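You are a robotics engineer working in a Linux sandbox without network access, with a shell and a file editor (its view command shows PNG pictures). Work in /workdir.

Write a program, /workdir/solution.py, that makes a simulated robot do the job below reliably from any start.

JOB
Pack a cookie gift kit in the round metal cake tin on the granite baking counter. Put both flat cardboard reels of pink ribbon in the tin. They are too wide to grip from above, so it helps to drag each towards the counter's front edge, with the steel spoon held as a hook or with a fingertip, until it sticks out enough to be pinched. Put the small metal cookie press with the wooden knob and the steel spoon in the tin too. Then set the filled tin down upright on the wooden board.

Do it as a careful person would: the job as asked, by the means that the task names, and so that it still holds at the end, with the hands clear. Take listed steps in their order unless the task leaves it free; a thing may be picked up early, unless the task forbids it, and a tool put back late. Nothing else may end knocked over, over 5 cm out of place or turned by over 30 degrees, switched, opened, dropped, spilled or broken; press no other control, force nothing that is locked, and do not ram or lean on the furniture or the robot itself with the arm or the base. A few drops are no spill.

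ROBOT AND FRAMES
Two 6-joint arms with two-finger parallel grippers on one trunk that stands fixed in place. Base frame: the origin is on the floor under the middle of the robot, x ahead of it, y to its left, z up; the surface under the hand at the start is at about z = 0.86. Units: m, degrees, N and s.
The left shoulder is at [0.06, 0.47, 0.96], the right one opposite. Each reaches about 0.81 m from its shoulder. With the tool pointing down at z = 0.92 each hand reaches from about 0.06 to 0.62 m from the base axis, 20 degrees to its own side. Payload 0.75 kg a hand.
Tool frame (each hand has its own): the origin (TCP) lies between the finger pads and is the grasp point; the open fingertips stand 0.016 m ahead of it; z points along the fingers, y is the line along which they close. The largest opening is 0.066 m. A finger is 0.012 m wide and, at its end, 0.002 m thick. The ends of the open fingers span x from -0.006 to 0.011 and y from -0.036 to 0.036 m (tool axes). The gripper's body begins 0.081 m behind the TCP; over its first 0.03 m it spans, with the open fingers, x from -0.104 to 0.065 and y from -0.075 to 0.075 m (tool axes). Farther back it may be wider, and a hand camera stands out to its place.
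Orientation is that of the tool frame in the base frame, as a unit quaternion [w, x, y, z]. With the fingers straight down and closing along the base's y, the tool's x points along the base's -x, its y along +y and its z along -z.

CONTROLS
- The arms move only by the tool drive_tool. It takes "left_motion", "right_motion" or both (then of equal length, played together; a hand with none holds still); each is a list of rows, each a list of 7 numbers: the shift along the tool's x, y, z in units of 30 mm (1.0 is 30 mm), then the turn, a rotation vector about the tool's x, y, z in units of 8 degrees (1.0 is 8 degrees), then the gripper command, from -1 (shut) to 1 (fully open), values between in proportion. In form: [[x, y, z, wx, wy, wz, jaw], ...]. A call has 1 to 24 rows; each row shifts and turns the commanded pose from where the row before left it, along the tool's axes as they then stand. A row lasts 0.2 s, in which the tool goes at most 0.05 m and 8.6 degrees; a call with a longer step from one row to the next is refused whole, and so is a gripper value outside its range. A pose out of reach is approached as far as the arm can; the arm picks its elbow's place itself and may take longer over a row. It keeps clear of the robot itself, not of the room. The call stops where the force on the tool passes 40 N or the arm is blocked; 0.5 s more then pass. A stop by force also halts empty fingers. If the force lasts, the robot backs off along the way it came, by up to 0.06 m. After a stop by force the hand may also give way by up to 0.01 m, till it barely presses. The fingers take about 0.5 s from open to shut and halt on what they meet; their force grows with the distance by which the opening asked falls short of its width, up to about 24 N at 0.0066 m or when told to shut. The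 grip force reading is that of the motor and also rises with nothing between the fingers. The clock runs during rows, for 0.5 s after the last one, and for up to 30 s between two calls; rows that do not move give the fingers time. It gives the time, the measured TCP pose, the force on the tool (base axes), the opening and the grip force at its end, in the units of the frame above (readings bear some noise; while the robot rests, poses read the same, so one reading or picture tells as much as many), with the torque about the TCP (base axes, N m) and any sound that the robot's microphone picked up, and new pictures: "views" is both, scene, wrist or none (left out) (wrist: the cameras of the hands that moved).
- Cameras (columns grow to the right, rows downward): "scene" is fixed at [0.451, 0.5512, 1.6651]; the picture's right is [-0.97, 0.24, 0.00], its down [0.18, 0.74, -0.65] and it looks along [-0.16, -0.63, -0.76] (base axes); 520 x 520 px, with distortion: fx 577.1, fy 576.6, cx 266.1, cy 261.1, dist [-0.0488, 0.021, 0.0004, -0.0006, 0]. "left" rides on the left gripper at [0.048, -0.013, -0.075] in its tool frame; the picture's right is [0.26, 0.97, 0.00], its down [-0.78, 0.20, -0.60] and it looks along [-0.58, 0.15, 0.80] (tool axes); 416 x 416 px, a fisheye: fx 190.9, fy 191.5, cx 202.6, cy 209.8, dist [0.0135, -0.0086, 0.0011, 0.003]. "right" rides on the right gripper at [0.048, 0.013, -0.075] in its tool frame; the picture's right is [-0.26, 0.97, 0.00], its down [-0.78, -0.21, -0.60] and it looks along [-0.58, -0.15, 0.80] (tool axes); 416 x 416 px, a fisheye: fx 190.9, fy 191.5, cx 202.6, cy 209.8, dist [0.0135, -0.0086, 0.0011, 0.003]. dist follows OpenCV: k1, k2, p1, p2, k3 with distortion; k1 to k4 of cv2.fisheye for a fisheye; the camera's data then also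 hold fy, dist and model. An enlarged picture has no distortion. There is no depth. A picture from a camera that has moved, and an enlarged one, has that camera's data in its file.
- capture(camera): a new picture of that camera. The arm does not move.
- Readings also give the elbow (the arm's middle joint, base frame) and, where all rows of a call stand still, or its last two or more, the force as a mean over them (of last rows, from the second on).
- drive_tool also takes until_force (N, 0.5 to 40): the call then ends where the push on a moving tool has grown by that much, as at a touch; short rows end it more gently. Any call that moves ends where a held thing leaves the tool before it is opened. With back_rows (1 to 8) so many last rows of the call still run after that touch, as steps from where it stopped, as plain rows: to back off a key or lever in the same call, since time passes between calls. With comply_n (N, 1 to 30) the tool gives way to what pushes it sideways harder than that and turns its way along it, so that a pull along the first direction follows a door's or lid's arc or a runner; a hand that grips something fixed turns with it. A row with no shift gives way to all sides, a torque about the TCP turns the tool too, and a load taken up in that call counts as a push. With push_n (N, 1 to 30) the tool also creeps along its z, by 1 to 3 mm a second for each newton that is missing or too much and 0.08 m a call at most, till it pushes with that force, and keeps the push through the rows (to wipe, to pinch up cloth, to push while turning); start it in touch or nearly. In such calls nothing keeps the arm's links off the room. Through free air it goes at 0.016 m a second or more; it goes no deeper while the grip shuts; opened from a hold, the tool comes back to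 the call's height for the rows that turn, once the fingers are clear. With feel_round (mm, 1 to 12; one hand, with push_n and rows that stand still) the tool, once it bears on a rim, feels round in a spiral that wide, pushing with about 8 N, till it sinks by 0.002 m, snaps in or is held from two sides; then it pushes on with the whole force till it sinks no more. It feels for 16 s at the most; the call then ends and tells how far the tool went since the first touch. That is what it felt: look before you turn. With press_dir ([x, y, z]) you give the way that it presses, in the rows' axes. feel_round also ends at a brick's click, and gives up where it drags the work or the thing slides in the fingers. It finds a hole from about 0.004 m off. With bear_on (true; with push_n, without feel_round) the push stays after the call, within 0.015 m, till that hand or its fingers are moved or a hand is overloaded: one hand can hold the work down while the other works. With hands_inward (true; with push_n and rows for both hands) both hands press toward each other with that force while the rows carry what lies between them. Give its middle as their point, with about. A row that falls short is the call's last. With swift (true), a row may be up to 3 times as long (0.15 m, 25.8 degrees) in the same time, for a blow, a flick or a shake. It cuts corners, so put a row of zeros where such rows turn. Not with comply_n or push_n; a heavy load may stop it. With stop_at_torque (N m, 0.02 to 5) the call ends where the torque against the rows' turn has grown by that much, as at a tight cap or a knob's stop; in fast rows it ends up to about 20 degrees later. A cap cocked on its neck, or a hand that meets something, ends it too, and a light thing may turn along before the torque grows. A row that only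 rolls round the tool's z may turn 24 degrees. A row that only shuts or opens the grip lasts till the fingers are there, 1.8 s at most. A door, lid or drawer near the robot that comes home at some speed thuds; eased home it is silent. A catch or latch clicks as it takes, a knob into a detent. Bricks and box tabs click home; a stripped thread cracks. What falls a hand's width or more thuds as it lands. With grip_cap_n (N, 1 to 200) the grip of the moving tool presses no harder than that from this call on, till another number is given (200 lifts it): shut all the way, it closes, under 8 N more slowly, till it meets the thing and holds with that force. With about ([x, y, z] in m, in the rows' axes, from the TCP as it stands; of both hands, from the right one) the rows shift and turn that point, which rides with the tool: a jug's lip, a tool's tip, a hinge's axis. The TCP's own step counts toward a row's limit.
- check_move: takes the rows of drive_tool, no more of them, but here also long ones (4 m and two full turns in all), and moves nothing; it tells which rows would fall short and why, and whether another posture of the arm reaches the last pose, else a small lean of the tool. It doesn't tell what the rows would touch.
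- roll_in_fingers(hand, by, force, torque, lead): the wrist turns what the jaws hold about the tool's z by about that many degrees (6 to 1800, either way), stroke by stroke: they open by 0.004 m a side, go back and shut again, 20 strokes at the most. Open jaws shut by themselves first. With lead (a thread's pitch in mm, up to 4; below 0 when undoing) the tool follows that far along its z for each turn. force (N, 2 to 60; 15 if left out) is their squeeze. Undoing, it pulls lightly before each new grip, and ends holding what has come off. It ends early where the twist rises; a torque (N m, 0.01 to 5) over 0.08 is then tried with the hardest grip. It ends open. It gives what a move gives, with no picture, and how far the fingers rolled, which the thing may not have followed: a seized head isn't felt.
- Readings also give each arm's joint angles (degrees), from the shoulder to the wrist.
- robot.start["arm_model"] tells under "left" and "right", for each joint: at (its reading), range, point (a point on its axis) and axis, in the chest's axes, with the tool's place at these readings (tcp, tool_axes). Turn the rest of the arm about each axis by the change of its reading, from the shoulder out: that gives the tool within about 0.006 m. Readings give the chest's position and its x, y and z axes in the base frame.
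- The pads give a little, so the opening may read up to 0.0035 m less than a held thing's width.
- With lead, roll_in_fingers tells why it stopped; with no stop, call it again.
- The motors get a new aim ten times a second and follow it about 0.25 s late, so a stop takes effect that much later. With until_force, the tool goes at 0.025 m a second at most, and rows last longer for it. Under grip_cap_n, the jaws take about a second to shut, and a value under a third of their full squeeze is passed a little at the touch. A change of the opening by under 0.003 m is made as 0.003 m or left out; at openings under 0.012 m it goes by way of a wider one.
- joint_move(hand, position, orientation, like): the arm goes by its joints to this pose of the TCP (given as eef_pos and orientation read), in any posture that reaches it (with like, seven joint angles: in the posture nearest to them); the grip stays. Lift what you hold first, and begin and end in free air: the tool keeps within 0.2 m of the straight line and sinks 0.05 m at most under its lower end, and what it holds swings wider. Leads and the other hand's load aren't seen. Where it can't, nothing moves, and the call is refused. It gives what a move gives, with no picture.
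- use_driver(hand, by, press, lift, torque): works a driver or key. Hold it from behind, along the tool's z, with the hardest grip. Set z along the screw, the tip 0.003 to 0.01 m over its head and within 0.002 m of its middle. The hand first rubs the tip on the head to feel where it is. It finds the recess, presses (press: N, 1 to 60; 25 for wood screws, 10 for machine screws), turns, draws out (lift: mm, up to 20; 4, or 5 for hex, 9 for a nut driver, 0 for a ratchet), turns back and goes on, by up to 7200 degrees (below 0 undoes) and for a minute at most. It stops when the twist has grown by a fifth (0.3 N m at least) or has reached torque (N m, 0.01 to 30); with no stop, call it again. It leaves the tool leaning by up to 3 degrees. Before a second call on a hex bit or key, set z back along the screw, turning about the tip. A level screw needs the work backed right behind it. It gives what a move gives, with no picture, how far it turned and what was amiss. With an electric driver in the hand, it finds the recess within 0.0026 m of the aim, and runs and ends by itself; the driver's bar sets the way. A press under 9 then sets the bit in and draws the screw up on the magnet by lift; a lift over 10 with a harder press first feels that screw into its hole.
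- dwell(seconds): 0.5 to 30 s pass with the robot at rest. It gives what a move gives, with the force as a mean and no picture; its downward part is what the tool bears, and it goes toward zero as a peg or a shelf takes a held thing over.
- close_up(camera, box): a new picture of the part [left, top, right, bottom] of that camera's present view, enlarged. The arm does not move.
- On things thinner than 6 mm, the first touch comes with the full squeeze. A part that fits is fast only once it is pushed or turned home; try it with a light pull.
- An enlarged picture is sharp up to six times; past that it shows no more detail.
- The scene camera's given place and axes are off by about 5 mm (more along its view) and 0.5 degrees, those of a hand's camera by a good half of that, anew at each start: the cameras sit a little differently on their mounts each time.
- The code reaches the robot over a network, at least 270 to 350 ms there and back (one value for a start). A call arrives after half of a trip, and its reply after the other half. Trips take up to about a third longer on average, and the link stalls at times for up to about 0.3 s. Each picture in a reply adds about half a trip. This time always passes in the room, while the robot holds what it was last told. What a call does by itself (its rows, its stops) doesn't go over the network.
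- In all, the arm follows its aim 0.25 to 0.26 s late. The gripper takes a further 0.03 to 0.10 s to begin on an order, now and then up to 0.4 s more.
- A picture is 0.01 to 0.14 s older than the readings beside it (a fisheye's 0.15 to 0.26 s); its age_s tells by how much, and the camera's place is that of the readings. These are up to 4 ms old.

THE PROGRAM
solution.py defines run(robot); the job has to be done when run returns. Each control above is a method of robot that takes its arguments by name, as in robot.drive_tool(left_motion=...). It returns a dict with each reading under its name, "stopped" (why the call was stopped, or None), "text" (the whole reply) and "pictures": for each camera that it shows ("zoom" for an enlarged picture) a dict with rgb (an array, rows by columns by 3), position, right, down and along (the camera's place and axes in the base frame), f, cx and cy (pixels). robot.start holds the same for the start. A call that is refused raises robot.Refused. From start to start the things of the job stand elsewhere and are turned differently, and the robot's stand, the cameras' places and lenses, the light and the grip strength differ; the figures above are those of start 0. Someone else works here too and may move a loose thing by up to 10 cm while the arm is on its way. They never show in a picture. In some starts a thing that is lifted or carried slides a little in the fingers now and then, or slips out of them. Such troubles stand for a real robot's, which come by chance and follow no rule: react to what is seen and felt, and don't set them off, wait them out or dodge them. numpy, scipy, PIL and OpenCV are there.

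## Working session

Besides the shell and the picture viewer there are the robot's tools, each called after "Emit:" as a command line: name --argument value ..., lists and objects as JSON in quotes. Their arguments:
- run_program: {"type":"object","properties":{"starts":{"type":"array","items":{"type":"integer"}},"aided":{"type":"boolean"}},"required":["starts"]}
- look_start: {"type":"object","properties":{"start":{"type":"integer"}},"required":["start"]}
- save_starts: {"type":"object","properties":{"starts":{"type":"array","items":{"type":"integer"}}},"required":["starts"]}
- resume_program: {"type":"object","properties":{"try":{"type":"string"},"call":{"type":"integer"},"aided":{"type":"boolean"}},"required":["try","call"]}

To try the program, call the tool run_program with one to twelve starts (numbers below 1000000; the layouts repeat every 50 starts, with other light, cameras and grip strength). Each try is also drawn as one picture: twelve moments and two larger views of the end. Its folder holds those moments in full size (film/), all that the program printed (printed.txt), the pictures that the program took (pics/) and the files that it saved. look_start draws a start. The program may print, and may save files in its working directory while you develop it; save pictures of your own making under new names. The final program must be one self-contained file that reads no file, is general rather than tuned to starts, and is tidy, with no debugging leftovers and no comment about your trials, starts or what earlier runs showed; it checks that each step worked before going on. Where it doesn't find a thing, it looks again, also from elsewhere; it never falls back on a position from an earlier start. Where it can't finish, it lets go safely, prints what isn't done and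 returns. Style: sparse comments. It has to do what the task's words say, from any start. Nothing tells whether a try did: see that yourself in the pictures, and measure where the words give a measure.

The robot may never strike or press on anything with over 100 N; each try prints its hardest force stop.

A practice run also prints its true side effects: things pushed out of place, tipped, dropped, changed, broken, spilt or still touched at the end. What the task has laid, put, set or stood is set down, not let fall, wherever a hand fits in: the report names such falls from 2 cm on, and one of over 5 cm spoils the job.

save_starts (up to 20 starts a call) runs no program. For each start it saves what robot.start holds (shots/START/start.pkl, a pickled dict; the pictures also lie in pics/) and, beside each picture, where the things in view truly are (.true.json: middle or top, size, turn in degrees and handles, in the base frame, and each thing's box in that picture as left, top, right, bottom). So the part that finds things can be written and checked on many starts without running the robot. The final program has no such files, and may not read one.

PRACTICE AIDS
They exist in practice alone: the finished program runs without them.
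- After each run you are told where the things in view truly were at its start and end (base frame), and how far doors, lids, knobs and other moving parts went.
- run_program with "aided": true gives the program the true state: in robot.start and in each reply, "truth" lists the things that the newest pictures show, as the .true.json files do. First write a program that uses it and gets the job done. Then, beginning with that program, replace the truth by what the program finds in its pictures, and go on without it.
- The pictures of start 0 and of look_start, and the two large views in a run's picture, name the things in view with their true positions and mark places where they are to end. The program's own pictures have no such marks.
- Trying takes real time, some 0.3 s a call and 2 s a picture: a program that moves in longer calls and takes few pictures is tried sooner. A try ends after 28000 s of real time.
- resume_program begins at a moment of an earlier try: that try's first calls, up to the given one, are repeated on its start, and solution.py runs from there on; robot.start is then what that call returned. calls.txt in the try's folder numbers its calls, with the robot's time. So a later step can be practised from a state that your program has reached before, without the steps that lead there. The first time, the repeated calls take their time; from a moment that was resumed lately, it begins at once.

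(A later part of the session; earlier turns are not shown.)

```bash
cd /workdir && sed -n 1,330p src/40_steps.py
```

```text
# ---------------------------------------------------------------- the job

def raised(pose, by):
    return pose[0] + by * UP, pose[1]


def backed(pose, by):
    return pose[0] - by * pose[1][:, 2], pose[1]


def tip_at(point, R):
    return point - R @ FINGERTIP, R


def upper_normal(R):
    return R[:, 1] * np.sign(R[2, 1])


def facing(hand, xy, spread, step=15):
    """Headings round the one in which the arm reaches out to a place, the most natural first."""
    ahead = 0.7 * bearing(xy - hand.chain.shoulder[:2])
    return [ahead + d for d in sorted(range(-spread, spread + 1, step), key=abs)]


class Job(Scene):
    OVERHANG = 0.024
    HELD = np.array([0.004, 0.0, 0.037])
    SAG = 7

    def close_on(self, hand, pose, opening, before):
        hand.set_jaws(opening)
        hand.reach(*before)
        hand.follow([pose], 0.008)
        hand.set_jaws(0)

    def take(self, hand, pose, points, *moving):
        """Count the points as the hand's load; if the step fails, it goes back to this pose."""
        def put_back():
            self.move(hand, *raised(pose, 0.03), *moving)
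            hand.follow([pose], 0.006)

        hand.load, hand.put_back = (points - pose[0]) @ pose[1], put_back

    def let_go(self, hand, pose, opening, rise=0.075):
        hand.load = None
        hand.set_jaws(opening, 3)
        hand.follow([raised(pose, rise)], 0.012)
        hand.set_jaws(MAX_OPEN)

    def withdraw(self, hand):
        """Set down whatever is still held, and get the hand clear."""
        put_back, hand.put_back = hand.put_back, None
        if hand.load is not None and hand.width > 0.0003:
            if put_back:
                put_back()
            else:
                p, R = hand.pose()
                with contextlib.suppress(Trouble):
                    hand.follow([(p + (TOP - (p + hand.load @ R.T)[:, 2].min()) * UP, R)], 0.006, until_force=12)
        hand.load, pose = None, hand.pose()
        if pose[0][2] < TOP + 0.11:
            hand.set_jaws(hand.width + 0.018, 2)
            pose = backed(pose, 0.035 * (pose[1][2, 2] > -0.6))
            ways = [hand.aside(pose, TOP + 0.11 - pose[0][2], back) for back in (0, 0.015, 0.03, 0.06)]
            hand.follow([pose, next((way for way in ways if hand.at_ease(*way)), ways[-1])], 0.012)
        hand.set_jaws(MAX_OPEN)

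    def check_hold(self, hand, name, least, most):
        if not least < hand.width < most or hand.squeeze < 10:
            raise Trouble("the %s is not in the fingers" % name)

    def over_tin(self, hand, plan):
        """Bring the load to the first pose of a plan that is made for the tin as it stands then."""
        for _ in range(4):
            poses = plan()
            if poses is None:
                raise Trouble("no room in the tin")
            xy = self.tin.xy
            self.go(hand, *poses[0])
            try:
                self.confirm(hand, self.tin)
                return [(p + at(self.tin.xy - xy, 0), R) for p, R in poses]
            except Moved:
                self.find_again(hand, self.tin)
        raise Trouble("the tin keeps moving")

    def floor_spots(self, radius):
        """Places on the tin's floor, and the room round a disc of this radius at each."""
        rings = [r * AROUND[::n, :2] for r, n in ((0, 360), (0.015, 40), (0.028, 15), (0.036, 12), (0.044, 10))]
        spots = self.tin.xy + np.vstack(rings)
        points = np.c_[spots, np.full(len(spots), self.level(self.tin.xy) + 0.005)]
        return spots, Obstacles(self.prisms(self.board, self.spoon)).gaps(points) - radius

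    def counter_spots(self, radius, *without):
        """Places on the counter, and the room round a disc of this radius at each."""
        points = Grid(0.3, 0.56, -0.34, 0.12, 0.01).points(TOP + 0.005).reshape(-1, 3)
        gaps = self.obstacles(*without, counter=False).gaps(points)
        return points[:, :2], np.minimum(gaps, points[:, 0] - self.edge(points[:, 1])) - radius

    # ---- reels

    def overhang(self, xy):
        return self.edge(xy[1]) + REEL_R - xy[0]

    def pinch_pose(self, xy, R):
        """The pose that has the lower finger just under an overhanging reel and clear of the counter."""
        rim = at(xy, TOP) - REEL_R * unit(at(R[:, 2], 0))
        depth = min((self.edge(rim[1]) - rim[0] - 0.005) / R[0, 2], 0.024)
        return rim + R @ ([0, 0, depth] - FINGERTIP) + 0.024 * upper_normal(R), R

    def pinch_room(self, reel, xy, R):
        pose = self.pinch_pose(xy, R)
        if not self.right.at_ease(*pose):
            return -1
        return self.right.room(self.obstacles(reel, counter=False), (pose, backed(pose, 0.04)), 0.064)

    def pinch_frame(self, reel, xy, lean=66):
        frames = [tool_frame(yaw, lean, -90) for yaw in (0, -10, 10, -20, 20, -30)]
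        return choose(frames, lambda R: self.pinch_room(reel, xy, R), 0.012, 0.002)

    def slide_gap(self, obstacles, path):
        """How close a reel comes to other things along a path, not counting how close it lies at the start."""
        points = np.vstack([np.linspace(a, b, 12) for a, b in zip(path, path[1:])])
        gaps = obstacles.gaps(np.c_[points, np.full(len(points), self.level(path[0]) + 0.004)]) - REEL_R
        gone = np.linalg.norm(points - path[0], axis=1)
        return float((gaps + np.maximum(0.008 - gaps[0] - 0.2 * gone, 0)).min())

    def way_to_edge(self, reel):
        """The cost and path of the best slide that leaves the reel where it can be pinched."""
        obstacles, best = self.obstacles(reel, counter=False), (np.inf, None)
        for y in reel.xy[1] + np.arange(-0.2, 0.201, 0.02):
            goal = np.array([self.edge(y) + REEL_R - self.OVERHANG, y])
            R = self.pinch_frame(reel, goal)
            if R is None:
                continue
            awkward = 12 * max(0.012 - self.pinch_room(reel, goal, R), 0) + 0.1 * abs(R[1, 2])
            corners = [[]] + [[np.array([max(reel.xy[0] + dx, self.edge(y) + 0.03), y])] for dx in (0, -0.03, 0.03)]
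            for corner in corners:
                path = [reel.xy, *corner, goal]
                cost = np.linalg.norm(np.diff(path, axis=0), axis=1).sum() + 0.02 * len(corner) + awkward
                cost += 25 * max(0.01 - self.slide_gap(obstacles, path), 0)
                best = min(best, (cost, path), key=lambda b: b[0])
        return best

    def fingertip_frame(self, reel, path):
        hand, obstacles, top = self.right, self.obstacles(reel), self.level(reel.xy) + REEL_H

        def room(R):
            ends = [tip_at(at(xy, top), R) for xy in path]
            over = [raised(ends[0], 0.06), raised(ends[-1], 0.06)]
            return hand.room(obstacles, ends + over, 0) if all(hand.at_ease(*pose) for pose in over) else -1

        frames = [tool_frame(yaw, lean, roll) for lean in (0, 12, 24, 35) for roll in (0, -90)
                  for yaw in ((0, 30, -30, 60) if lean == 0 else facing(hand, reel.xy, 40, 20))]
        return choose(frames, room, 0.01, 0.003)

    def slide(self, reel, path):
        """Drag a reel along a path with the tip of the shut fingers pressed on it."""
        hand, top = self.right, self.level(reel.xy) + REEL_H
        behind = np.array([0.0 if self.in_tin(reel.xy) else 0.01, 0])
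        R = self.fingertip_frame(reel, [xy + behind for xy in path])
        if R is None:
            raise Trouble("no room for a fingertip on the reel")

        def tip(xy, height):
            return tip_at(at(xy + behind, top + height), R)

        self.go(hand, *tip(reel.xy, 0.06))
        self.confirm(hand, reel)
        hand.set_jaws(0)
        hand.reach(*tip(reel.xy, 0.009))
        hand.follow([tip(reel.xy, -0.004)], 0.006)
        hand.follow([tip(xy, -0.004) for xy in (reel.xy, *path[1:])], 0.008)
        here = hand.pose()
        reel.xy, reel.sure = (here[0] + here[1] @ FINGERTIP)[:2] - behind, 0
        hand.follow([raised(here, 0.012), raised(here, 0.06)], 0.012)
        hand.set_jaws(MAX_OPEN)
        if reel not in self.observe(hand):
            self.find_again(hand, reel)

    def pinch(self, reel):
        hand = self.right
        R = self.pinch_frame(reel, reel.xy)
        self.go(hand, *raised(backed(self.pinch_pose(reel.xy, R), 0.05), 0.045))
        self.confirm(hand, reel, 0.005)
        pose = self.pinch_pose(reel.xy, R)
        self.close_on(hand, pose, 0.064, backed(pose, 0.03))
        self.check_hold(hand, "reel", 0.015, 0.04)
        self.reels.remove(reel)
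        hand.load, hand.put_back = cylinder_points(self.HELD, [0, 1, 0], REEL_R, REEL_H), self.lay_aside
        hand.follow([raised(pose, 0.05)], 0.01)

    def held_reel(self, view):
        hand = self.right
        self.check_hold(hand, "reel", 0.015, 0.03)
        middle = find_held_reel(view, hand)
        note("held", None if middle is None else mm(middle))  #DEV
        if middle is None:
            raise Trouble("the reel is not in the fingers")
        hand.load = cylinder_points(middle, [0, 1, 0], REEL_R, REEL_H)
        return middle

    def lay_poses(self, held, xy, yaw, lean):
        """Over the rim; the held reel touching the floor; the lower finger having let it down; up again."""
        R0, R1, ahead = tool_frame(yaw, 30, -90), tool_frame(yaw, lean, -90), heading(yaw)
        foot = at(xy, self.level(xy)) + REEL_R * ahead
        touch = foot - R0 @ (held + [0, 0, REEL_R]) + REEL_H / 2 * upper_normal(R0), R0
        clear = tip_at(foot - 0.076 * ahead + 0.018 * UP + MAX_OPEN / 2 * upper_normal(R1), R1)
        return [raised(touch, 0.08), touch, clear, raised(clear, 0.07)]

    def plan_lay(self, held, spots, rooms):
        hand, obstacles = self.right, self.obstacles(counter=False)
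        load = cylinder_points(held, [0, 1, 0], REEL_R, REEL_H)

        def room(option):
            poses = self.lay_poses(held, spots[option[0]], *option[1:])
            gap = min(rooms[option[0]], hand.room(obstacles, poses[2:], MAX_OPEN))
            return gap if gap < -0.008 else min(gap, hand.room(obstacles, poses[:2], MAX_OPEN, load))

        options = [(i, yaw, lean) for i in np.argsort(-rooms)[:20] for yaw in facing(hand, spots[i], 75) for lean in (30, 20, 10)]
        best = choose(options, room, 0.012, -0.008)
        note("lay", best, best and mm(room(best)))  #DEV
        return best and self.lay_poses(held, spots[best[0]], *best[1:])

    def let_down(self, touch, clear, away):
        """Stand the held reel on its far edge, and let it down along the lower finger."""
        hand = self.right
        hand.reach(*raised(touch, 0.07))
        hand.reach(*raised(touch, 0.012), 0.012)
        hand.follow([touch], 0.006)
        self.check_hold(hand, "reel", 0.015, 0.035)
        hand.load = None
        hand.set_jaws(MAX_OPEN, 6)
        hand.follow([clear], 0.004)
        hand.follow([away], 0.015)

    def lay_aside(self):
        poses = self.plan_lay(self.HELD, *self.counter_spots(REEL_R))
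        if poses is None:
            raise Trouble("no room on the counter")
        self.move(self.right, *poses[0])
        self.let_down(*poses[1:])

    def lay_in_tin(self):
        hand = self.right
        held = self.held_reel(hand.look())
        _, touch, clear, away = self.over_tin(hand, lambda: self.plan_lay(held, *self.floor_spots(REEL_R)))
        slid = touch[1] @ (self.held_reel(self.view) - held)
        self.let_down((touch[0] - slid, touch[1]), clear, away)
        reel = Thing(touch[0] + touch[1] @ (held + [0, 0, REEL_R]) - REEL_R * unit(at(touch[1][:, 2], 0)), 0)
        self.reels.append(reel)
        self.find_again(hand, reel)

    def make_room(self, radius):
        """Slide the reels in the tin to its wall, side by side, till a disc of this radius fits on the floor."""
        packed = [reel for reel in self.reels if self.in_tin(reel.xy)]
        across = heading(bearing(self.tin.xy - self.right.chain.shoulder[:2]) + 90)[:2]
        for reel in 2 * sorted(packed, key=lambda reel: apart(reel.xy, self.tin.xy)):
            if self.floor_spots(radius)[1].max() > 0.007:
                return
            obstacles = self.obstacles(reel, self.board, counter=False)

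            def cost(path):
                beside = [abs(apart(path[1], other.xy) - 2 * REEL_R - 0.002) for other in packed if other is not reel]
                place = min(beside, default=-abs((path[1] - self.tin.xy) @ across))
                return place + 0.2 * apart(*path) + 10 * max(-0.002 - self.slide_gap(obstacles, path), 0)

            paths = sorted(([reel.xy, self.tin.xy + (TIN_INSIDE - REEL_R) * way] for way in AROUND[::4, :2]), key=cost)
            path = next((path for path in paths[:15] if self.fingertip_frame(reel, path) is not None), None)
            if path and apart(*path) > 0.005:
                self.slide(reel, path)

    def pack_reel(self):
        ways = [(self.way_to_edge(reel), reel) for reel in self.reels if not self.in_tin(reel.xy)]
        (cost, path), reel = min(ways, key=lambda way: way[0][0])
        note("slide", round(cost, 3), path and np.round(path, 4).tolist(), mm(self.overhang(reel.xy)))  #DEV
        if self.overhang(reel.xy) < 0.018 or self.pinch_frame(reel, reel.xy) is None:
            if path is None:
                raise Trouble("no way to the edge for a reel")
            return self.slide(reel, path)
        self.make_room(REEL_R)
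        if self.plan_lay(self.HELD, *self.floor_spots(REEL_R)) is None:
            if not self.bring_tin_near():
                raise Trouble("no room in the tin")
        else:
            self.pinch(reel)
            self.lay_in_tin()

    # ---- cookie press

    def knob_pose(self, xy, R):
        return tip_at(at(xy, self.support(xy) + 0.027) + 0.009 * R[:, 2], R)

    def plan_press_down(self, hand, lean, stacked):
        """Poses over and on the roomiest place of the tin's floor or, if allowed, on a reel."""
        obstacles = self.obstacles(self.press, self.board, counter=False)
        spots, rooms = self.floor_spots(PRESS_R)
        places = [(spots[i], rooms[i]) for i in np.argsort(-rooms)[:8]]
        if stacked:
            places += [(0.8 * reel.xy + 0.2 * self.tin.xy, 0.003) for reel in self.reels if self.in_tin(reel.xy)]

        def room(option):
            (xy, spare), yaw = option
            pose = self.knob_pose(xy, tool_frame(yaw, lean))
            return min(spare + 0.002, hand.room(obstacles, (pose, raised(pose, 0.078)), 0.04))

        best = choose(itertools.product(places, facing(hand, self.tin.xy, 135)), room, min(rooms.max(), 0.008) + 0.001 + stacked, 0.004)
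        note("press down", hand.name, lean, mm(rooms.max()), best, best and mm(room(best)))  #DEV
        if best:
            pose = self.knob_pose(best[0][0], tool_frame(best[1], lean))
            return [raised(pose, 0.078), pose]

    def plan_press(self, stacked):
        obstacles = self.obstacles(self.press)
        for lean, hand in itertools.product((0, 10, 18, 26, 34), self.hands):
            def room(R):
                pose = self.knob_pose(self.press.xy, R)
                poses = pose, backed(pose, 0.06), raised(pose, 0.03)
                return hand.room(obstacles, poses, 0.044) if hand.at_ease(*poses[2]) else -1

            R = choose([tool_frame(yaw, lean) for yaw in facing(hand, self.press.xy, 90)], room, 0.012, 0.006)
            if R is not None and self.plan_press_down(hand, lean, stacked):
                return hand, lean, R

    def pack_press(self):
        self.make_room(PRESS_R)
        press, plan = self.press, self.plan_press(self.floor_spots(PRESS_R)[1].max() < 0.003)
        if plan is None and self.bring_tin_near():
```

```bash
cd /workdir && sed -n 330,640p src/40_steps.py
```

```text
        if plan is None and self.bring_tin_near():
            return
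        plan = plan or self.plan_press(True)
        if plan is None:
            raise Trouble("the press is out of reach")
        hand, lean, R = plan
        note("press", hand.name, lean)  #DEV
        self.go(hand, *backed(self.knob_pose(press.xy, R), 0.06))
        self.confirm(hand, press)
        pose = self.knob_pose(press.xy, R)
        self.close_on(hand, pose, 0.044, backed(pose, 0.03))
        self.check_hold(hand, "press", 0.01, 0.027)
        self.take(hand, pose, cylinder_points(at(press.xy, self.support(press.xy) + STAR_H / 2), UP, PRESS_R, STAR_H))
        self.press = None
        hand.follow([raised(pose, 0.03)], 0.01)
        hand.look()  #DEV
        over, down = self.over_tin(hand, lambda: self.plan_press_down(hand, lean, False) or self.plan_press_down(hand, lean, True))
        self.check_hold(hand, "press", 0.01, 0.027)
        hand.reach(*raised(down, 0.068))
        hand.reach(*raised(down, 0.028), 0.012)
        hand.follow([raised(down, -0.001)], 0.006)
        self.let_go(hand, down, 0.04)
        self.press = Thing(down[0] + down[1] @ (FINGERTIP - 0.009 * UP), 0)
        self.find_again(hand, self.press)

    # ---- spoon

    def spoon_pose(self, grip, middle, frame):
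        """The tool's pose for a grip (place along the handle, lean, roll) on a spoon whose x axis runs to its bowl."""
        along, lean, roll = grip
        return tip_at(middle + frame @ [along, 0, -0.003], frame @ tool_frame(0, lean, roll))

    def spoon_rests(self):
        """Ways for the spoon to lie, with its handle on the rim and its bowl on the floor or a reel."""
        wall = Obstacles([prism(self.tin.xy, 2, TIN_R, hollow=True)])
        rests, outline, floor = [], spoon_outline(), self.level(self.tin.xy)
        for yaw, aside, inside in itertools.product(range(0, 360, 10), (0, -0.015, 0.015, -0.03, 0.03), (0.16, 0.148)):
            rim = at(self.tin.xy, floor + TIN_H - TIN_FLOOR + 0.002)
            rim += turn(UP, yaw) @ [-np.sqrt(TIN_R ** 2 - aside ** 2), aside, 0]
            bowl = rim + (inside - BOWL_L / 2) * heading(yaw)
            under = [reel for reel in self.reels if apart(reel.xy, bowl) < 0.018]
            drop = rim[2] - 0.003 - floor - REEL_H * len(under)
            frame = turn(UP, yaw) @ turn([0, 1, 0], np.degrees(np.arcsin(drop / inside)))
            middle = rim + frame[:, 0] * (inside - SPOON_L / 2)
            points = middle + outline @ frame.T
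            things = Obstacles(self.prisms(self.tin, self.board, self.spoon, *under) + [prism(self.tin.xy, 0)])
            rests.append((min(things.gaps(points).min(), wall.gaps(points[:12]).min()), middle, frame))
        return sorted(rests, key=lambda rest: -min(rest[0], 0.008) - 0.002 * rest[2][1, 0])

    def plan_spoon_down(self, hand, grip, rests):
        obstacles = self.obstacles(self.spoon, self.board, counter=False)

        def room(rest):
            pose = self.spoon_pose(grip, *rest[1:])
            return min(rest[0] + 0.003, hand.room(obstacles, (pose, raised(pose, 0.075)), 0.022))

        best = choose(rests[:70], room, 0.008, 0.002)
        if best:
            note("spoon down", hand.name, grip, mm(best[0]), mm(room(best)), best[2][:, 0].round(2))  #DEV
            pose = self.spoon_pose(grip, *best[1:])
            return [raised(pose, 0.075), pose, best[1:]]

    def spoon_pick(self, grip):
        spoon = self.spoon
        return self.spoon_pose(grip, at(spoon.xy, self.ground(spoon.xy) + 0.003), turn(UP, spoon.yaw))

    def plan_spoon(self, leans):
        rests, under = self.spoon_rests(), [self.board] * self.on_board(self.spoon.xy)
        obstacles = self.obstacles(self.spoon, *under, counter=False)
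        for lean, hand, along, roll in itertools.product(leans, self.hands[::-1], (0, -0.02, 0.018), (0, 180)):
            grip = along, lean, roll
            pose = self.spoon_pick(grip)
            if hand.at_ease(*raised(pose, 0.025)) and hand.room(obstacles, (pose, backed(pose, 0.08)), 0.026) > 0.005:
                if self.plan_spoon_down(hand, grip, rests):
                    return hand, grip

    def pack_spoon(self):
        spoon, plan = self.spoon, self.plan_spoon((0, 12, -12))
        if plan is None and self.bring_tin_near():
            return
        plan = plan or self.plan_spoon((22, -22, 32, -32))
        if plan is None:
            raise Trouble("the spoon is out of reach")
        hand, grip = plan
        note("spoon", hand.name, grip)  #DEV
        self.go(hand, *backed(self.spoon_pick(grip), 0.08))
        self.confirm(hand, spoon, 0.012)
        pose = self.spoon_pick(grip)
        hand.set_jaws(0.026)
        hand.reach(*backed(pose, 0.017))
        hand.touch_down(*pose)
        hand.set_jaws(0)
        self.take(hand, pose, at(spoon.xy, self.ground(spoon.xy) + 0.003) + spoon_outline() @ turn(UP, spoon.yaw).T)
        self.check_hold(hand, "spoon", 0.002, 0.014)
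        self.spoon = None
        hand.follow([raised(pose, 0.025)], 0.008)
        hand.look()  #DEV
        over, down, rest = self.over_tin(hand, lambda: self.plan_spoon_down(hand, grip, self.spoon_rests()))
        hand.reach(*raised(down, 0.065))
        hand.reach(*raised(down, 0.012), 0.012)
        hand.follow([raised(down, 0.001)], 0.006)
        self.check_hold(hand, "spoon", 0.002, 0.014)
        self.let_go(hand, down, 0.022)
        self.spoon = Thing(rest[0], 0, bearing(rest[1][:, 0]))
        self.find_again(hand, self.tin)
        spoon = find_spoon_in_tin(self.view, self.tin_foot(), self.spoon)
        if spoon is None:
            raise Trouble("the spoon does not show in the tin")
        self.spoon = spoon

    # ---- tin

    def wall_pose(self, grip, xy, turned=0.0, tilt=0.0):
        """The tool's pose for a grip (bearing on the rim, way along it, lean) on the tin's wall."""
        side, way, lean = grip
        outward = heading(side + turned)
        point = at(xy, self.ground(xy) + TIN_H - RIM_OVER_TIP) + (TIN_R - 0.003) * outward
        return tip_at(point, turn(np.cross(UP, outward), tilt) @ tool_frame(side + turned + way, lean))

    def carry_poses(self, grip, goal, turned):
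        """The tin sags in the fingers, so the hand tilts it up by as much."""
        height = max(self.ground(self.tin.xy), self.ground(goal)) + 0.024
        return [raised(self.wall_pose(grip, xy, angle, self.SAG), height - self.ground(xy))
                for xy, angle in ((self.tin.xy, 0), (goal, turned))]

    def plan_carry(self, hand, goals):
        """A grip on the tin's wall, a goal and a turn of the tin on the way there."""
        near, far = self.obstacles(self.tin), self.obstacles(self.tin, self.board, *self.contents(), counter=False)
        toward = bearing(hand.chain.shoulder[:2] - self.tin.xy)
        sticks_out = np.zeros((0, 3))
        if self.spoon in self.contents():
            sticks_out = at(self.spoon.xy, self.level(self.tin.xy) + 0.07) - SPOON_L / 2 * heading([self.spoon.yaw])
        grips = []
        for lean, off, way in itertools.product((0, 15, -15, 25), sorted(range(-90, 91, 15), key=abs), (90, -90)):
            grip = toward + off, way, lean
            pose = self.wall_pose(grip, self.tin.xy)
            if hand.at_ease(*raised(pose, 0.04)) and hand.room(near, (pose, raised(pose, 0.06)), 0.024) > 0.002:
                grips.append((grip, (sticks_out - pose[0]) @ pose[1]))

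        def room(option):
            (grip, load), goal, turned = option
            pose, way = self.wall_pose(grip, goal, turned), self.carry_poses(grip, goal, turned)
            gap = min(hand.room(far, (pose, *way), 0.024, load), hand.gap(far, *raised(pose, 0.06), 0.024))
            return gap if gap < 0.006 or hand.route_gap(far, way, -0.5) > -0.5 else -1

        for goal in goals:
            plan = choose(itertools.product(grips[:24], [goal], (0, 30, -30, 60, -60, 90, -90)), room, 0.025, 0.008)
            if plan:
                return plan[0][0], goal, plan[2]

    def carry_tin(self, hand, grip, goal, turned):
        note("carry", hand.name, grip, goal, turned)  #DEV
        tin, planned = self.tin, self.tin.xy
        self.find_again(hand, tin)
        if apart(planned, tin.xy) > 0.012:
            raise Moved("the tin has moved")
        self.go(hand, *raised(self.wall_pose(grip, tin.xy), 0.06))
        self.confirm_wall(hand)
        pose = self.wall_pose(grip, tin.xy)
        self.close_on(hand, pose, 0.024, raised(pose, 0.045))
        self.check_hold(hand, "tin", 0.0003, 0.008)
        up = self.carry_poses(grip, goal, turned)[0]
        hand.load = (cylinder_points(self.tin_foot() + TIN_H / 2 * UP, UP, TIN_R, TIN_H) - pose[0]) @ pose[1]
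        hand.put_back = lambda: hand.follow([up, pose], 0.008)
        hand.reach(*up, 0.008, 0.004, 2)
        view, (p, R) = hand.look(), hand.pose()
        grip = grip[0], grip[1] - find_swing(view, p + R @ FINGERTIP, heading(grip[0])), grip[2]
        over, down = self.carry_poses(grip, goal, turned)[1], self.wall_pose(grip, goal, turned)
        hand.reach(*over, 0.015)
        self.check_hold(hand, "tin", 0.0003, 0.008)
        foot = at(goal, self.ground(goal) + (over[0] - down[0])[2])
        if self.on_board(goal) and board_shows(hand.look(), self.board, foot) is False:
            raise Trouble("the board has moved")
        hand.trim[:] = 0
        hand.follow([raised(down, -0.001)], 0.005)
        self.let_go(hand, down, 0.024, 0.06)
        self.shift_tin(goal, turned)
        tin.sure = 0
        self.find_again(hand, tin)

    def confirm_wall(self, hand):
        xy = self.tin.xy
        self.observe(hand)
        if apart(xy, self.tin.xy) > 0.008:
            raise Moved("the tin has moved")

    def bring_tin_near(self):
        """Move the tin along the counter to where both hands reach it better. Returns whether there was such a place."""
        obstacles = self.obstacles(self.tin, *self.contents(), counter=False)
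        spots, rooms = self.counter_spots(TIN_R, self.tin, *self.contents())

        def stretch(xy):
            return max(apart(xy, hand.chain.shoulder) for hand in self.hands) + 0.1 * apart(xy, self.tin.xy)

        def clear(xy):
            gaps = obstacles.gaps(np.linspace(at(self.tin.xy, TOP + 0.02), at(xy, TOP + 0.02), 12)) - TIN_R
            return gaps.min() > min(gaps[0] - 0.002, 0.01)

        goals = [xy for xy in sorted(spots[rooms > 0.02], key=stretch) if stretch(xy) < stretch(self.tin.xy) - 0.015 and clear(xy)]
        for hand in self.hands:
            plan = self.plan_carry(hand, goals[:12])
            if plan:
                self.carry_tin(hand, *plan)
                return True
        return False

    def board_axis(self):
        return heading(self.board.yaw)[:2] * np.sign(heading(self.board.yaw)[0])

    def see_board(self, hand):
        """Find the board again or, where the tin covers it, look at its near end."""
        if not self.on_board(self.tin.xy, -TIN_R):
            self.find_again(hand, self.board)
            return
        self.look_down_on(hand, Thing(self.board.xy - 0.13 * self.board_axis()), 0.23)
        if board_shows(self.view, self.board, self.tin_foot()) is False:
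            raise Trouble("the board does not show under the tin")

    def set_tin_on_board(self):
        self.see_board(self.left)
        along = self.board_axis()
        spots = [self.board.xy + a * along + b * along[::-1] * [-1, 1]
                 for b in (0, -0.01, 0.01) for a in (-0.016, -0.024)]
        rim = TIN_R * AROUND[::10] + [0, 0, TOP + TIN_H]
        goals = sorted(spots, key=lambda xy: -min(self.clutter.gaps(rim + at(xy, 0)).min(), 0.015))
        note("goals", np.round(goals[:3], 3).tolist(), [mm(self.clutter.gaps(rim + at(xy, 0)).min()) for xy in goals])  #DEV
        for hand in self.hands[::-1]:
            plan = self.plan_carry(hand, goals[:3])
            if plan:
                self.carry_tin(hand, *plan)
                self.see_board(hand)
                return
        if not self.bring_tin_near():
            raise Trouble("the tin cannot be carried to the board")

    # ---- the whole

    def open_steps(self):
        """What is left to do, in order: its name, and the step unless the thing for it is missing."""
        steps = []
        loose = [reel for reel in self.reels if not self.in_tin(reel.xy)]
        if loose or len(self.reels) < 2:
            steps.append(("both reels in the tin", loose and self.pack_reel))
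        for name, thing, step in (("press", self.press, self.pack_press), ("spoon", self.spoon, self.pack_spoon)):
            if thing not in self.contents():
                steps.append(("the %s in the tin" % name, thing and step))
        if not (self.tin and self.on_board(self.tin.xy, 0.045)):
            steps.append(("the tin on the board", self.tin and self.board and self.set_tin_on_board))
        return steps

    def get_clear(self):
        for hand in self.hands:
            for _ in range(3):
                try:
                    self.withdraw(hand)
                    break
                except Trouble as trouble:
                    print(trouble)

    def work(self):
        self.map_counter()
        failures, known, name = collections.Counter(), False, "a look round"
        for _ in range(50):
            try:
                if not known:
                    name = "a look round"
                    self.survey()
                    known = True
                name, step = next((s for s in self.open_steps() if s[1] and failures[s[0]] < 5), (None, None))
                if step is None:
                    break
                note("=====", name)  #DEV
                step()
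            except Moved as news:
                print(news)
                note("MOVED", news)  #DEV
            except (Trouble, self.robot.Refused) as trouble:
                print(trouble)
                note("TROUBLE", trouble)  #DEV
                failures[name] += 1
                known = False
                self.get_clear()
                if failures["a look round"] > 2:
                    break
                if sum(failures.values()) > 4: break  #DEV


def run(robot):
    job = Job(robot)
    try:
        job.work()
    finally:
        job.get_clear()
        for hand in job.hands:
            try:
                job.park(hand)
            except Trouble as trouble:
                print(trouble)
        left = [name for name, _ in job.open_steps()]
        print("Not done: " + "; ".join(left) if left else "Done.")
        dump()  #DEV
```

```bash
cd /workdir && cat src/15_find.py src/20_arm.py
```

```text
# ---------------------------------------------------------------- finding things

class Thing:
    """Where a thing was seen. `sure` grows with the quality of the sighting."""

    def __init__(self, xy, sure=1.0, yaw=0.0):
        self.xy, self.sure, self.yaw = np.array(xy[:2], float), float(sure), float(yaw)


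def work_area(step):
    return Grid(0.14, 0.70, -0.48, 0.36, step)


def hues(rgb):
    """Warmth (red over blue) and redness (red over green)."""
    r, g, b = np.moveaxis(np.maximum(rgb, 0) + 8, -1, 0)
    return (r - b) / (r + b), (r - g) / (r + g)


def is_wood(rgb):
    warmth, redness = hues(rgb)
    return (warmth > 0.17) & (warmth < 0.62) & (redness < 0.5 * warmth)


def is_card(rgb):
    """Tan, which the cameras wash out where it is bright."""
    warmth, redness = hues(rgb)
    least = np.interp(rgb[..., 0], (130, 180), (0.17, 0.10))
    return (warmth > least) & (warmth < 0.62) & (redness > 0.2 * warmth) & (redness < 0.75 * warmth)


def vividness(rgb):
    return np.clip((np.ptp(rgb, axis=-1) - 40) / 30, 0, 1).astype(np.float32)


def behind_tin(view, points, foot):
    """Which points are hidden by a tin whose foot has this middle."""
    hidden = np.zeros(points.shape[:-1], bool)
    for z in foot[2] + np.linspace(0, TIN_H, 5):
        sight = view.p + (points - view.p) * (view.p[2] - z) / (view.p[2] - points[..., 2:])
        hidden |= np.linalg.norm((sight - foot)[..., :2], axis=-1) < TIN_R + 0.004
    return hidden


def ring_mean(image, inner, outer, step):
    n = int(outer / step) + 1
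    r = np.hypot(*np.mgrid[-n:n + 1, -n:n + 1]) * step
    kernel = ((r >= inner) & (r <= outer)).astype(np.float32)
    return cv2.filter2D(image.astype(np.float32), -1, kernel / kernel.sum(), borderType=cv2.BORDER_CONSTANT)


def peaks(score, grid, least, spacing):
    score, found = score.copy(), []
    while score.max() > least and len(found) < 5:
        i, j = np.unravel_index(score.argmax(), score.shape)
        found.append(Thing(grid.place([i, j]), score[i, j]))
        cv2.circle(score, (int(j), int(i)), int(spacing / grid.step), 0, -1)
    return found


def sharpness(view, point):
    """Up to 1 for a thing seen from close by and from above."""
    d = view.p - point
    return float(np.clip(view.f[0] * d[2] / (d @ d) * 1e-3, 0, 1.2) / 1.2)


OFFSETS = np.arange(-16, 16.1, 0.5) * 1e-3
AROUND = heading(np.arange(0, 360, 1.0))


def ring_colours(view, xy, radius, z):
    """Colours round a level circle: one row for each degree, one column for each radial offset."""
    rgb, _, seen = view.colours(at(xy, z) + AROUND[:, None] * np.maximum(radius + OFFSETS, 0)[:, None])
    return rgb, seen[:, 20:45].all(1)


def ring_shift(inside, use, slack):
    """The shift of a circle that lays it where `inside` falls most steeply outward, and that fall."""
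    smooth = cv2.GaussianBlur(inside.astype(np.float32), (0, 0), 2.0, sigmaY=1.0)
    fall = (np.roll(smooth, 3, 1) - np.roll(smooth, -3, 1))[::3][use[::3]]
    shifts = np.array(list(itertools.product(OFFSETS[18:-18], OFFSETS[18:-18], [-slack, 0, slack])))
    r = shifts[:, :2] @ AROUND[::3][use[::3], :2].T + shifts[:, 2:]
    score = fall[np.arange(len(fall)), np.rint((r - OFFSETS[0]) / 0.0005).astype(int)].mean(1)
    best = score > score.max() - 0.03 * abs(score.max()) - 1e-6
    return shifts[best, :2].mean(0), score.max()


def fit_tan_disc(view, thing, radius, z, far_side_only=False):
    for _ in range(2):
        rgb, use = ring_colours(view, thing.xy, radius, z)
        if far_side_only:
            use &= AROUND @ (view.p - at(thing.xy, z)) < 0.15 * (view.p[2] - z)
        if use.mean() < 0.35:
            return None
        yellow = rgb[..., 1] - rgb[..., 2]
        typical = max(np.median(yellow[use, 16:26]), 10)
        inside = np.clip(yellow[:, 16:26].mean(1, keepdims=True), 0.45 * typical, typical)
        shift, fall = ring_shift(np.clip(yellow / inside, 0, 1), use, 0.0007)
        thing = Thing(thing.xy + shift)
    thing.sure = fall * np.sqrt(use.mean()) * sharpness(view, at(thing.xy, z))
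    return thing if fall > 0.2 else None


def find_reels(view, level):
    grid = work_area(0.002)
    rgb, _, detail = view.plan_view(grid, TOP + REEL_H + 0.003)
    seen = detail > 0.15
    card = seen & is_card(blur(rgb, 0.8))
    bright = card * np.clip((rgb[..., 1] - rgb[..., 2]) / 40, 0, 1)
    score = ring_mean((card + bright) / 2 - (seen & ~card), 0, REEL_R - 0.003, grid.step)
    score -= 1.2 * ring_mean(bright, REEL_R + 0.004, REEL_R + 0.012, grid.step)
    reels = [fit_tan_disc(view, reel, REEL_R, level(reel.xy) + REEL_H) for reel in peaks(score, grid, 0.25, 0.055)]
    return [reel for reel in reels if reel]


def find_press(view, level):
    grid = Grid(0.16, 0.66, -0.38, 0.32, 0.0015)
    rgb, _, detail = view.plan_view(grid, TOP + PRESS_H + 0.003)
    rgb = blur(rgb, 0.8)
    warmth, redness = hues(rgb)
    tan = (detail > 0.25) & is_card(rgb) & (rgb[..., 0] > 80)
    score = ring_mean(tan & (warmth > 0.18) & (redness < 0.55 * warmth), 0, KNOB_R - 0.002, grid.step)
    score -= 1.5 * ring_mean(tan, KNOB_R + 0.003, 0.026, grid.step) + ring_mean(detail < 0.25, 0, 0.02, grid.step)
    score -= np.maximum(ring_mean(tan, 0.022, 0.04, grid.step) - 0.12, 0)
    knobs = [fit_tan_disc(view, knob, KNOB_R, level(knob.xy) + PRESS_H, True) for knob in peaks(score, grid, 0.5, 0.04)]
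    return [knob for knob in knobs if knob]


def find_held_reel(view, hand):
    """The middle of a pinched reel in tool axes, from the angle that its ribbon spans."""
    rgb = blur(view.rgb * view.balance, 0.7)
    warmth, redness = hues(rgb)
    pink = (redness > 0.25) & (redness > 0.9 * warmth) & (rgb[..., 0] - rgb[..., 1] > 18)
    pink = cv2.morphologyEx(pink.astype(np.uint8), cv2.MORPH_OPEN, np.ones((1, 7)))
    labels = cv2.connectedComponents(cv2.dilate(pink, np.ones((25, 3))))[1] * pink
    sizes = np.bincount(labels.ravel(), minlength=2)[1:]
    if sizes.max() < 800:
        return None
    rays = view.rays_local(np.argwhere(labels == 1 + sizes.argmax())[:, ::-1]) @ hand.cam_R.T
    low, high = np.percentile(np.arctan2(rays[:, 0], rays[:, 2]), [0.3, 99.7])
    way = np.array([np.sin((low + high) / 2), 0, np.cos((low + high) / 2)])
    return hand.cam_p * [1, 0, 1] + way * RIBBON_R / np.sin((high - low) / 2)


def round_tin(view, foot):
    """Along the outline of a tin whose foot has this middle: how much it looks like anything but the tin."""
    outward = AROUND @ (view.p - foot) > TIN_R
    low, low_seen = ring_colours(view, foot, TIN_FOOT, foot[2])
    rim, rim_seen = ring_colours(view, foot, TIN_R, foot[2] + TIN_H)
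    use = np.where(outward, low_seen, rim_seen)
    looks = []
    for rgb in (low, rim):
        grey = log_grey(rgb)
        grain = np.abs(2 * grey - np.roll(grey, 2, 0) - np.roll(grey, -2, 0))
        typical = np.percentile(grain[use, 40:], 70) if use.any() else 1
        looks.append(np.clip(grain / (typical + 1e-3), vividness(rgb), 1))
    return np.where(outward[:, None], *looks), use


def fit_tin(view, tin, ground):
    match = tin.sure
    for _ in range(2):
        foot = at(tin.xy, ground(tin.xy))
        outside, use = round_tin(view, foot)
        if use.mean() < 0.25:
            return None
        shift, fall = ring_shift(-outside, use, 0.001)
        tin = Thing(tin.xy + shift, 3 * (match * fall - 0.05) * use.mean() * sharpness(view, foot + TIN_H * UP))
    return tin if tin.sure > 0.015 and tin.xy[0] < 0.635 else None


def find_swing(view, pivot, outward):
    """By how many degrees a tin that is held by its wall has swung round the fingers, from the line of its rim."""
    slopes = np.gradient(blur(np.sqrt(view.rgb * view.balance + 10), 0.8), axis=(1, 0))
    rim = (TIN_R - 0.001) * AROUND[::2] - (TIN_R - 0.003) * outward + RIM_OVER_TIP * UP
    fits = list(itertools.product(range(-16, 17), range(-3, 8), (-0.004, -0.001, 0.002)))
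    rims = [(rim + rise * UP) @ (turn(UP, swing) @ turn(np.cross(UP, outward), tilt)).T for swing, tilt, rise in fits]
    uv = view.pixels(pivot + rims).astype(np.float32)
    way = np.roll(uv, 1, 1) - np.roll(uv, -1, 1)
    weight = np.sqrt(np.linalg.norm(way, axis=-1)) * cv2.remap(view.usable, uv, None, cv2.INTER_NEAREST)
    u, v = np.split(unit(way), 2, axis=-1)
    du, dv = (cv2.remap(slope, uv, None, cv2.INTER_LINEAR) for slope in slopes)
    across, along = (np.linalg.norm(slope, axis=-1) for slope in (du * v - dv * u, du * u + dv * v))
    match = (np.tanh(np.maximum(across - 2 * along, 0)) * weight).sum(1) / (weight.sum(1) + 20)
    note("swing", fits[match.argmax()], round(match.max(), 2))  #DEV
    return fits[match.argmax()][0] if match.max() > 0.35 else 0


def find_tin(view, ground):
    """The tin's outline is where grain and colour end: its rim or, on the camera's side, its foot."""
    grid, rough, margin = work_area(0.002), roughness(view), 60
    levels = []
    for z in (TOP + 0.004, TOP + TIN_H + 0.004):
        rgb, uv, detail = view.plan_view(grid, z)
        grain = cv2.remap(rough, uv[..., 0], uv[..., 1], cv2.INTER_LINEAR)
        image = blur(np.maximum(grain, vividness(rgb)), 1)
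        levels.append(np.pad(np.where(detail > 0.2, image, np.nan), margin, constant_values=np.nan))

    def shifted(level, by):
        i, j = margin + np.rint(by[:2] / grid.step).astype(int)
        return level[i:i + grid.shape[0], j:j + grid.shape[1]]

    toward, steps = view.p - grid.points(TOP), []
    for way in AROUND[::10]:
        foot, rim = (shifted(level, (r + 0.002) * way) - np.fmax(*(shifted(level, (r - d) * way) for d in (0.008, 0.016)))
                     for level, r in zip(levels, (TIN_FOOT, TIN_R)))
        steps.append(np.where(toward @ way > TIN_R, foot, rim))
    granite, seen = (ring_mean(image * (detail > 0.2), 0, 0.08, grid.step) for image in (grain, 1))
    score = np.nansum(steps, 0) / (np.isfinite(steps).sum(0) + 8) - np.maximum(granite / (seen + 0.05) - 0.25, 0)
    return list(filter(None, (fit_tin(view, tin, ground) for tin in peaks(score, grid, 0.25, 0.08)[:2])))


def turned_copies(image, grid, yaws):
    """For each yaw, the image turned so that its columns follow that heading, and a map from there to places."""
    n = int(np.hypot(*image.shape[:2]))
    for yaw in yaws:
        c, s = heading(yaw)[:2]
        M = np.array([[s, c, 0], [c, -s, 0]])
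        M[:, 2] = np.array(image.shape[1::-1]) / 2 - M[:, :2] @ [n / 2, n / 2]
        yield yaw, cv2.warpAffine(image, M, (n, n), flags=cv2.INTER_LINEAR | cv2.WARP_INVERSE_MAP), \
            lambda ij, M=M: grid.place((M @ [ij[1], ij[0], 1])[::-1])


def box_mean(image, length, width, step):
    return cv2.blur(image, (int(length / step) | 1, int(width / step) | 1), borderType=cv2.BORDER_CONSTANT)


def board_evidence(view, grid, tin_foot, least=0.12):
    """1 for wood, -1 for anything else, 0 for what is out of view."""
    rgb, _, detail = view.plan_view(grid, TOP + BOARD_H)
    if tin_foot is not None:
        detail = detail * ~behind_tin(view, grid.points(TOP + BOARD_H), tin_foot)
    return (np.where(is_wood(blur(rgb, 0.7)), 1, -1) * (detail > least)).astype(np.float32)


def board_shows(view, board, tin_foot):
    """Whether the board lies where it was seen, as far as the tin leaves it in view; None if too little shows."""
    grid = Grid.around(board.xy, 0.17, 0.003)
    evidence = board_evidence(view, grid, tin_foot, 0.3)
    along, across, _ = np.moveaxis(np.abs((grid.points(0) - at(board.xy, 0)) @ turn(UP, board.yaw)), -1, 0)
    beyond = np.maximum(along - BOARD_L / 2, across - BOARD_W / 2)
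    inside, around = evidence[beyond < -0.006], evidence[(beyond > 0.014) & (beyond < 0.04)]
    note("  board shows", (inside > 0).sum(), (inside < 0).sum(), (around > 0).sum(), (around < 0).sum())  #DEV
    wood, amiss = (inside > 0).sum(), (inside < 0).sum() + (around > 0).sum()
    if amiss > 40 + 0.3 * wood:
        return False
    return True if wood >= 20 else None


def find_board(view, tin_foot=None):
    """The board in full view or, given the tin's foot, with a part of it hidden by the tin."""
    best = None
    for step in (0.005, 0.002):
        grid = Grid.around(best.xy, 0.16, step) if best else Grid(0.2, 0.75, -0.25, 0.45, step)
        evidence = board_evidence(view, grid, tin_foot)
        yaws = best.yaw + np.arange(-5, 5.1, 1) if best else np.arange(-90, 90, 6)
        best = Thing((0, 0), 0)
        for yaw, image, place in turned_copies(evidence, grid, yaws):
            score = 2.33 * box_mean(image, BOARD_L, BOARD_W, step)
            score -= 1.33 * box_mean(image, BOARD_L + 0.027, BOARD_W + 0.027, step)
            if score.max() > best.sure:
                best = Thing(place(np.argwhere(score > score.max() - 1e-3).mean(0)), score.max(), yaw)
        if best.sure < (0.75 if tin_foot is None else 0.2):
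            return []
    return [best]


def find_spoon(view, edge, tin_foot, press):
    """The handle is a smooth strip, darker or lighter than the granite; the bowl a smooth patch at its narrow end."""
    best = None
    for step in (0.002, 0.001):
        grid = Grid.around(best.xy, 0.125, step) if best else Grid(0.16, 0.60, -0.36, 0.36, step)
        rgb, _, detail = view.plan_view(grid, TOP + 0.004)
        points = grid.points(TOP)
        seen = (detail > 0.3) & (points[..., 0] > edge(points[..., 1]) + 0.002)
        seen &= ~behind_tin(view, points, tin_foot)
        if press:
            seen &= np.linalg.norm(points[..., :2] - press.xy, axis=-1) > PRESS_R
        if seen.sum() < 1000:
            return []
        grey = blur(np.sqrt(np.maximum(rgb.mean(-1), 1)), 0.0008 / step)
        grey = np.where(seen, grey, np.median(grey[seen]))
        fine = np.abs(grey - blur(grey, 0.002 / step))
        fine = np.minimum(fine / np.percentile(fine[seen], 60), 1)
        scale = np.percentile(np.abs(np.gradient(grey, axis=0))[seen], 60)
        yaws = best.yaw + np.arange(-3, 3.1, 0.75) if best else np.arange(0, 180, 2.5)
        best = Thing((0, 0), 0)

        def moved(image, length, axis=1):
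            return np.roll(image, -int(round(length / step)), axis)

        for yaw, image, place in turned_copies(np.dstack([grey, fine, seen]).astype(np.float32), grid, yaws):
            g, inside = image[..., 0], (image[..., 2] > 0.99).astype(np.float32)
            beside = box_mean(g, 0.02, 0.005, step)
            left, right = moved(beside, 0.011, 0), moved(beside, -0.011, 0)
            strip = np.maximum(*(box_mean(np.tanh(d / 1.2) * inside, 0.12, 0.003, step)
                                 for d in (np.minimum(left, right) - g, g - np.maximum(left, right))))
            smooth = (0.72 - np.minimum(np.abs(np.gradient(g, axis=1)) / scale, 1)) * inside
            flank = box_mean(smooth + 0.1 * (1 - inside), 0.12, 0.005, step)
            strip -= 2 * np.maximum(np.maximum(moved(flank, 0.012, 0), moved(flank, -0.012, 0)) - 0.05, 0)
            grip, beyond = box_mean(smooth, 0.06, 0.003, step), box_mean(smooth, 0.02, 0.004, step)
            patch = smooth + (0.72 - image[..., 1]) * inside
            bowl = np.minimum(box_mean(patch, 0.046, 0.026, step), 0.4) - box_mean(patch, 0.08, 0.07, step)
            for way in (1, -1):
                score = strip + moved(grip, -way * 0.033) - 0.5 * np.maximum(moved(beyond, -way * 0.077), 0)
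                score += 1.5 * moved(bowl, way * 0.095)
                if score.max() > best.sure:
                    ij = np.unravel_index(score.argmax(), score.shape)
                    best = Thing(place(ij) + way * 0.03 * heading(yaw)[:2], score.max(), wrap(yaw + 90 - 90 * way))
                    bowl_shows = moved(bowl, way * 0.095)[ij]
        if best.sure < 0.3:
            return []
    if bowl_shows < 0.06:
        best.sure = min(best.sure, 1.4)
    return [best]


def find_spoon_in_tin(view, foot, spoon):
    """Near where it was laid, the handle shows as two long, straight edges across the tin."""
    grid, best = Grid.around(foot, 0.1), Thing(spoon.xy, 0)
    rgb, _, detail = view.plan_view(grid, foot[2] + TIN_H - 0.008)
    inside = (detail > 0.3) & (np.linalg.norm((grid.points(0) - foot)[..., :2], axis=-1) < TIN_R)
    layers = np.dstack([blur(np.sqrt(np.maximum(rgb, 0) + 10), 0.7), inside]).astype(np.float32)
    for yaw, image, place in turned_copies(layers, grid, spoon.yaw + np.arange(-30, 31, 2)):
        across, along = (np.linalg.norm(g, axis=-1) for g in np.gradient(image[..., :3], axis=(0, 1)))
        edge = box_mean(np.tanh(np.maximum(across - 2 * along, 0) / 2.5) * image[..., 3], 0.1, 0, grid.step)
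        score = np.max([np.minimum(np.roll(edge, -n, 0), np.roll(edge, n, 0)) for n in (2, 3, 4, 5)], 0)
        if score.max() > best.sure:
            point, way = place(np.unravel_index(score.argmax(), score.shape)), heading(yaw)[:2]
            best = Thing(point + way * ((spoon.xy - point) @ way), score.max(), yaw)
    note("  spoon in tin", round(best.sure, 2), round(best.yaw), round(spoon.yaw))  #DEV
    return best if best.sure > 0.27 else None


def find_edge(views):
    """The counter's front edge as x over y: a straight, bright line where the granite's grain ends."""
    grid = Grid(0.14, 0.44, -0.42, 0.32)
    pooled, weight = np.zeros(grid.shape + (2,), np.float32), np.zeros(grid.shape, np.float32)
    for view in views:
        rgb, _, detail = view.plan_view(grid, TOP)
        g = blur(np.sqrt(np.maximum(rgb.mean(-1), 1)), 0.8)
        seen = (detail > 0.35) & (grid.points(TOP)[..., 0] < view.p[0] + 0.1)
        if seen[160:].sum() < 3000:
            continue
        rough = np.abs(g - cv2.blur(g, (13, 1)))
        rough = np.minimum(rough / np.percentile(rough[160:][seen[160:]], 65), 1)
        w = cv2.erode((detail * seen).astype(np.float32), np.ones((5, 13)))
        pooled += np.dstack([rough, np.tanh(np.gradient(g, axis=0) / 0.6)]) * w[..., None]
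        weight += w
    best = (0.3, None)
    for slope in np.arange(-0.05, 0.051, 0.004):
        shear = np.float32([[1, 0, 0], [-slope, 1, -slope * grid.origin[1] / grid.step]])
        total, count = (cv2.warpAffine(a, shear, grid.shape[::-1]).sum(1) for a in (pooled, weight))
        rough, fall = (total / (count[:, None] + 10)).T
        for i in range(16, 200):
            if count[i - 12:i + 25].min() > 40:
                score = 3 * (min(rough[i + 6:i + 25].mean(), 0.6) - max(rough[i - 12:i].mean(), 0.38))
                score += fall[i] - fall[i + 4] - 1.5 * np.abs(fall[i + 9:i + 70]).max()
                if score > best[0]:
                    best = (score, np.poly1d([slope, grid.origin[0] + i * grid.step]))
    note('edge', best)  #DEV
    return best[1]


# ---------------------------------------------------------------- arms

class Chain:
    """Forward and inverse kinematics of one arm, in the elbow-up posture."""
    JOINTS = [0, 1, 3, 4, 5, 6]

    def __init__(self, model, chest, chest_axes):
        B = np.array(chest_axes, float).T
        self.q0 = np.array(model["at"])[self.JOINTS]
        self.range = np.array(model["range"])[self.JOINTS]
        self.point = np.array(model["point"])[self.JOINTS] @ B.T + chest
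        self.axis = unit(np.array(model["axis"])[self.JOINTS] @ B.T)
        self.p0 = B @ model["tcp"] + chest
        self.R0 = Rotation.from_matrix(B @ np.array(model["tool_axes"]).T).as_matrix()
        self.shoulder, self.elbow, self.wrist = self.point[1], self.point[2], self.point[4]
        self.upper = np.linalg.norm(self.elbow - self.shoulder)
        self.fore = np.linalg.norm(self.wrist - self.elbow)
        self.to_wrist = self.R0.T @ (self.wrist - self.p0)

    def forward(self, q):
        p, R = self.p0, self.R0
        for i in range(5, -1, -1):
            T = turn(self.axis[i], q[i] - self.q0[i])
            p, R = self.point[i] + T @ (p - self.point[i]), T @ R
        return p, R

    def elbow_at(self, q):
        d = q - self.q0
        return self.shoulder + turn(self.axis[0], d[0]) @ turn(self.axis[1], d[1]) @ (self.elbow - self.shoulder)

    def inverse(self, p, R):
        a, S, E, W = self.axis, self.shoulder, self.elbow, self.wrist
        w = p + R @ self.to_wrist
        bend = (self.upper ** 2 + self.fore ** 2 - (w - S) @ (w - S)) / (2 * self.upper * self.fore)
        if abs(bend) >= 1:
            return None
        d1 = angle_about(a[0], W - S, w - S)
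        now = angle_about(a[2], S - E, W - E)
        d3 = np.sign(now) * np.degrees(np.arccos(bend)) - now
        T1, T3 = turn(a[0], d1), turn(a[2], d3)
        d2 = angle_about(a[1], E + T3 @ (W - E) - S, T1.T @ (w - S))
        M = (T1 @ turn(a[1], d2) @ T3).T @ R @ self.R0.T
        now = angle_about(a[4], a[3], a[5])
        d5 = np.sign(now) * np.degrees(np.arccos(np.clip(a[3] @ M @ a[5], -1, 1))) - now
        T5 = turn(a[4], d5)
        d4 = angle_about(a[3], T5 @ a[5], M @ a[5])
        d6 = angle_about(a[5], a[4], (turn(a[3], d4) @ T5).T @ M @ a[4])
        return wrap(self.q0 + [d1, d2, d3, d4, d5, d6])

    def margin(self, q):
        """Degrees left to the nearest joint limit, stretched or folded elbow, or straight wrist."""
        if q is None:
            return -90.0
        return float(min((q - self.range[:, 0]).min(), (self.range[:, 1] - q).min(),
                         0.65 * (q[2] - 12), 2 * (166 - q[2]), 0.6 * (q[4] - 12)))
```

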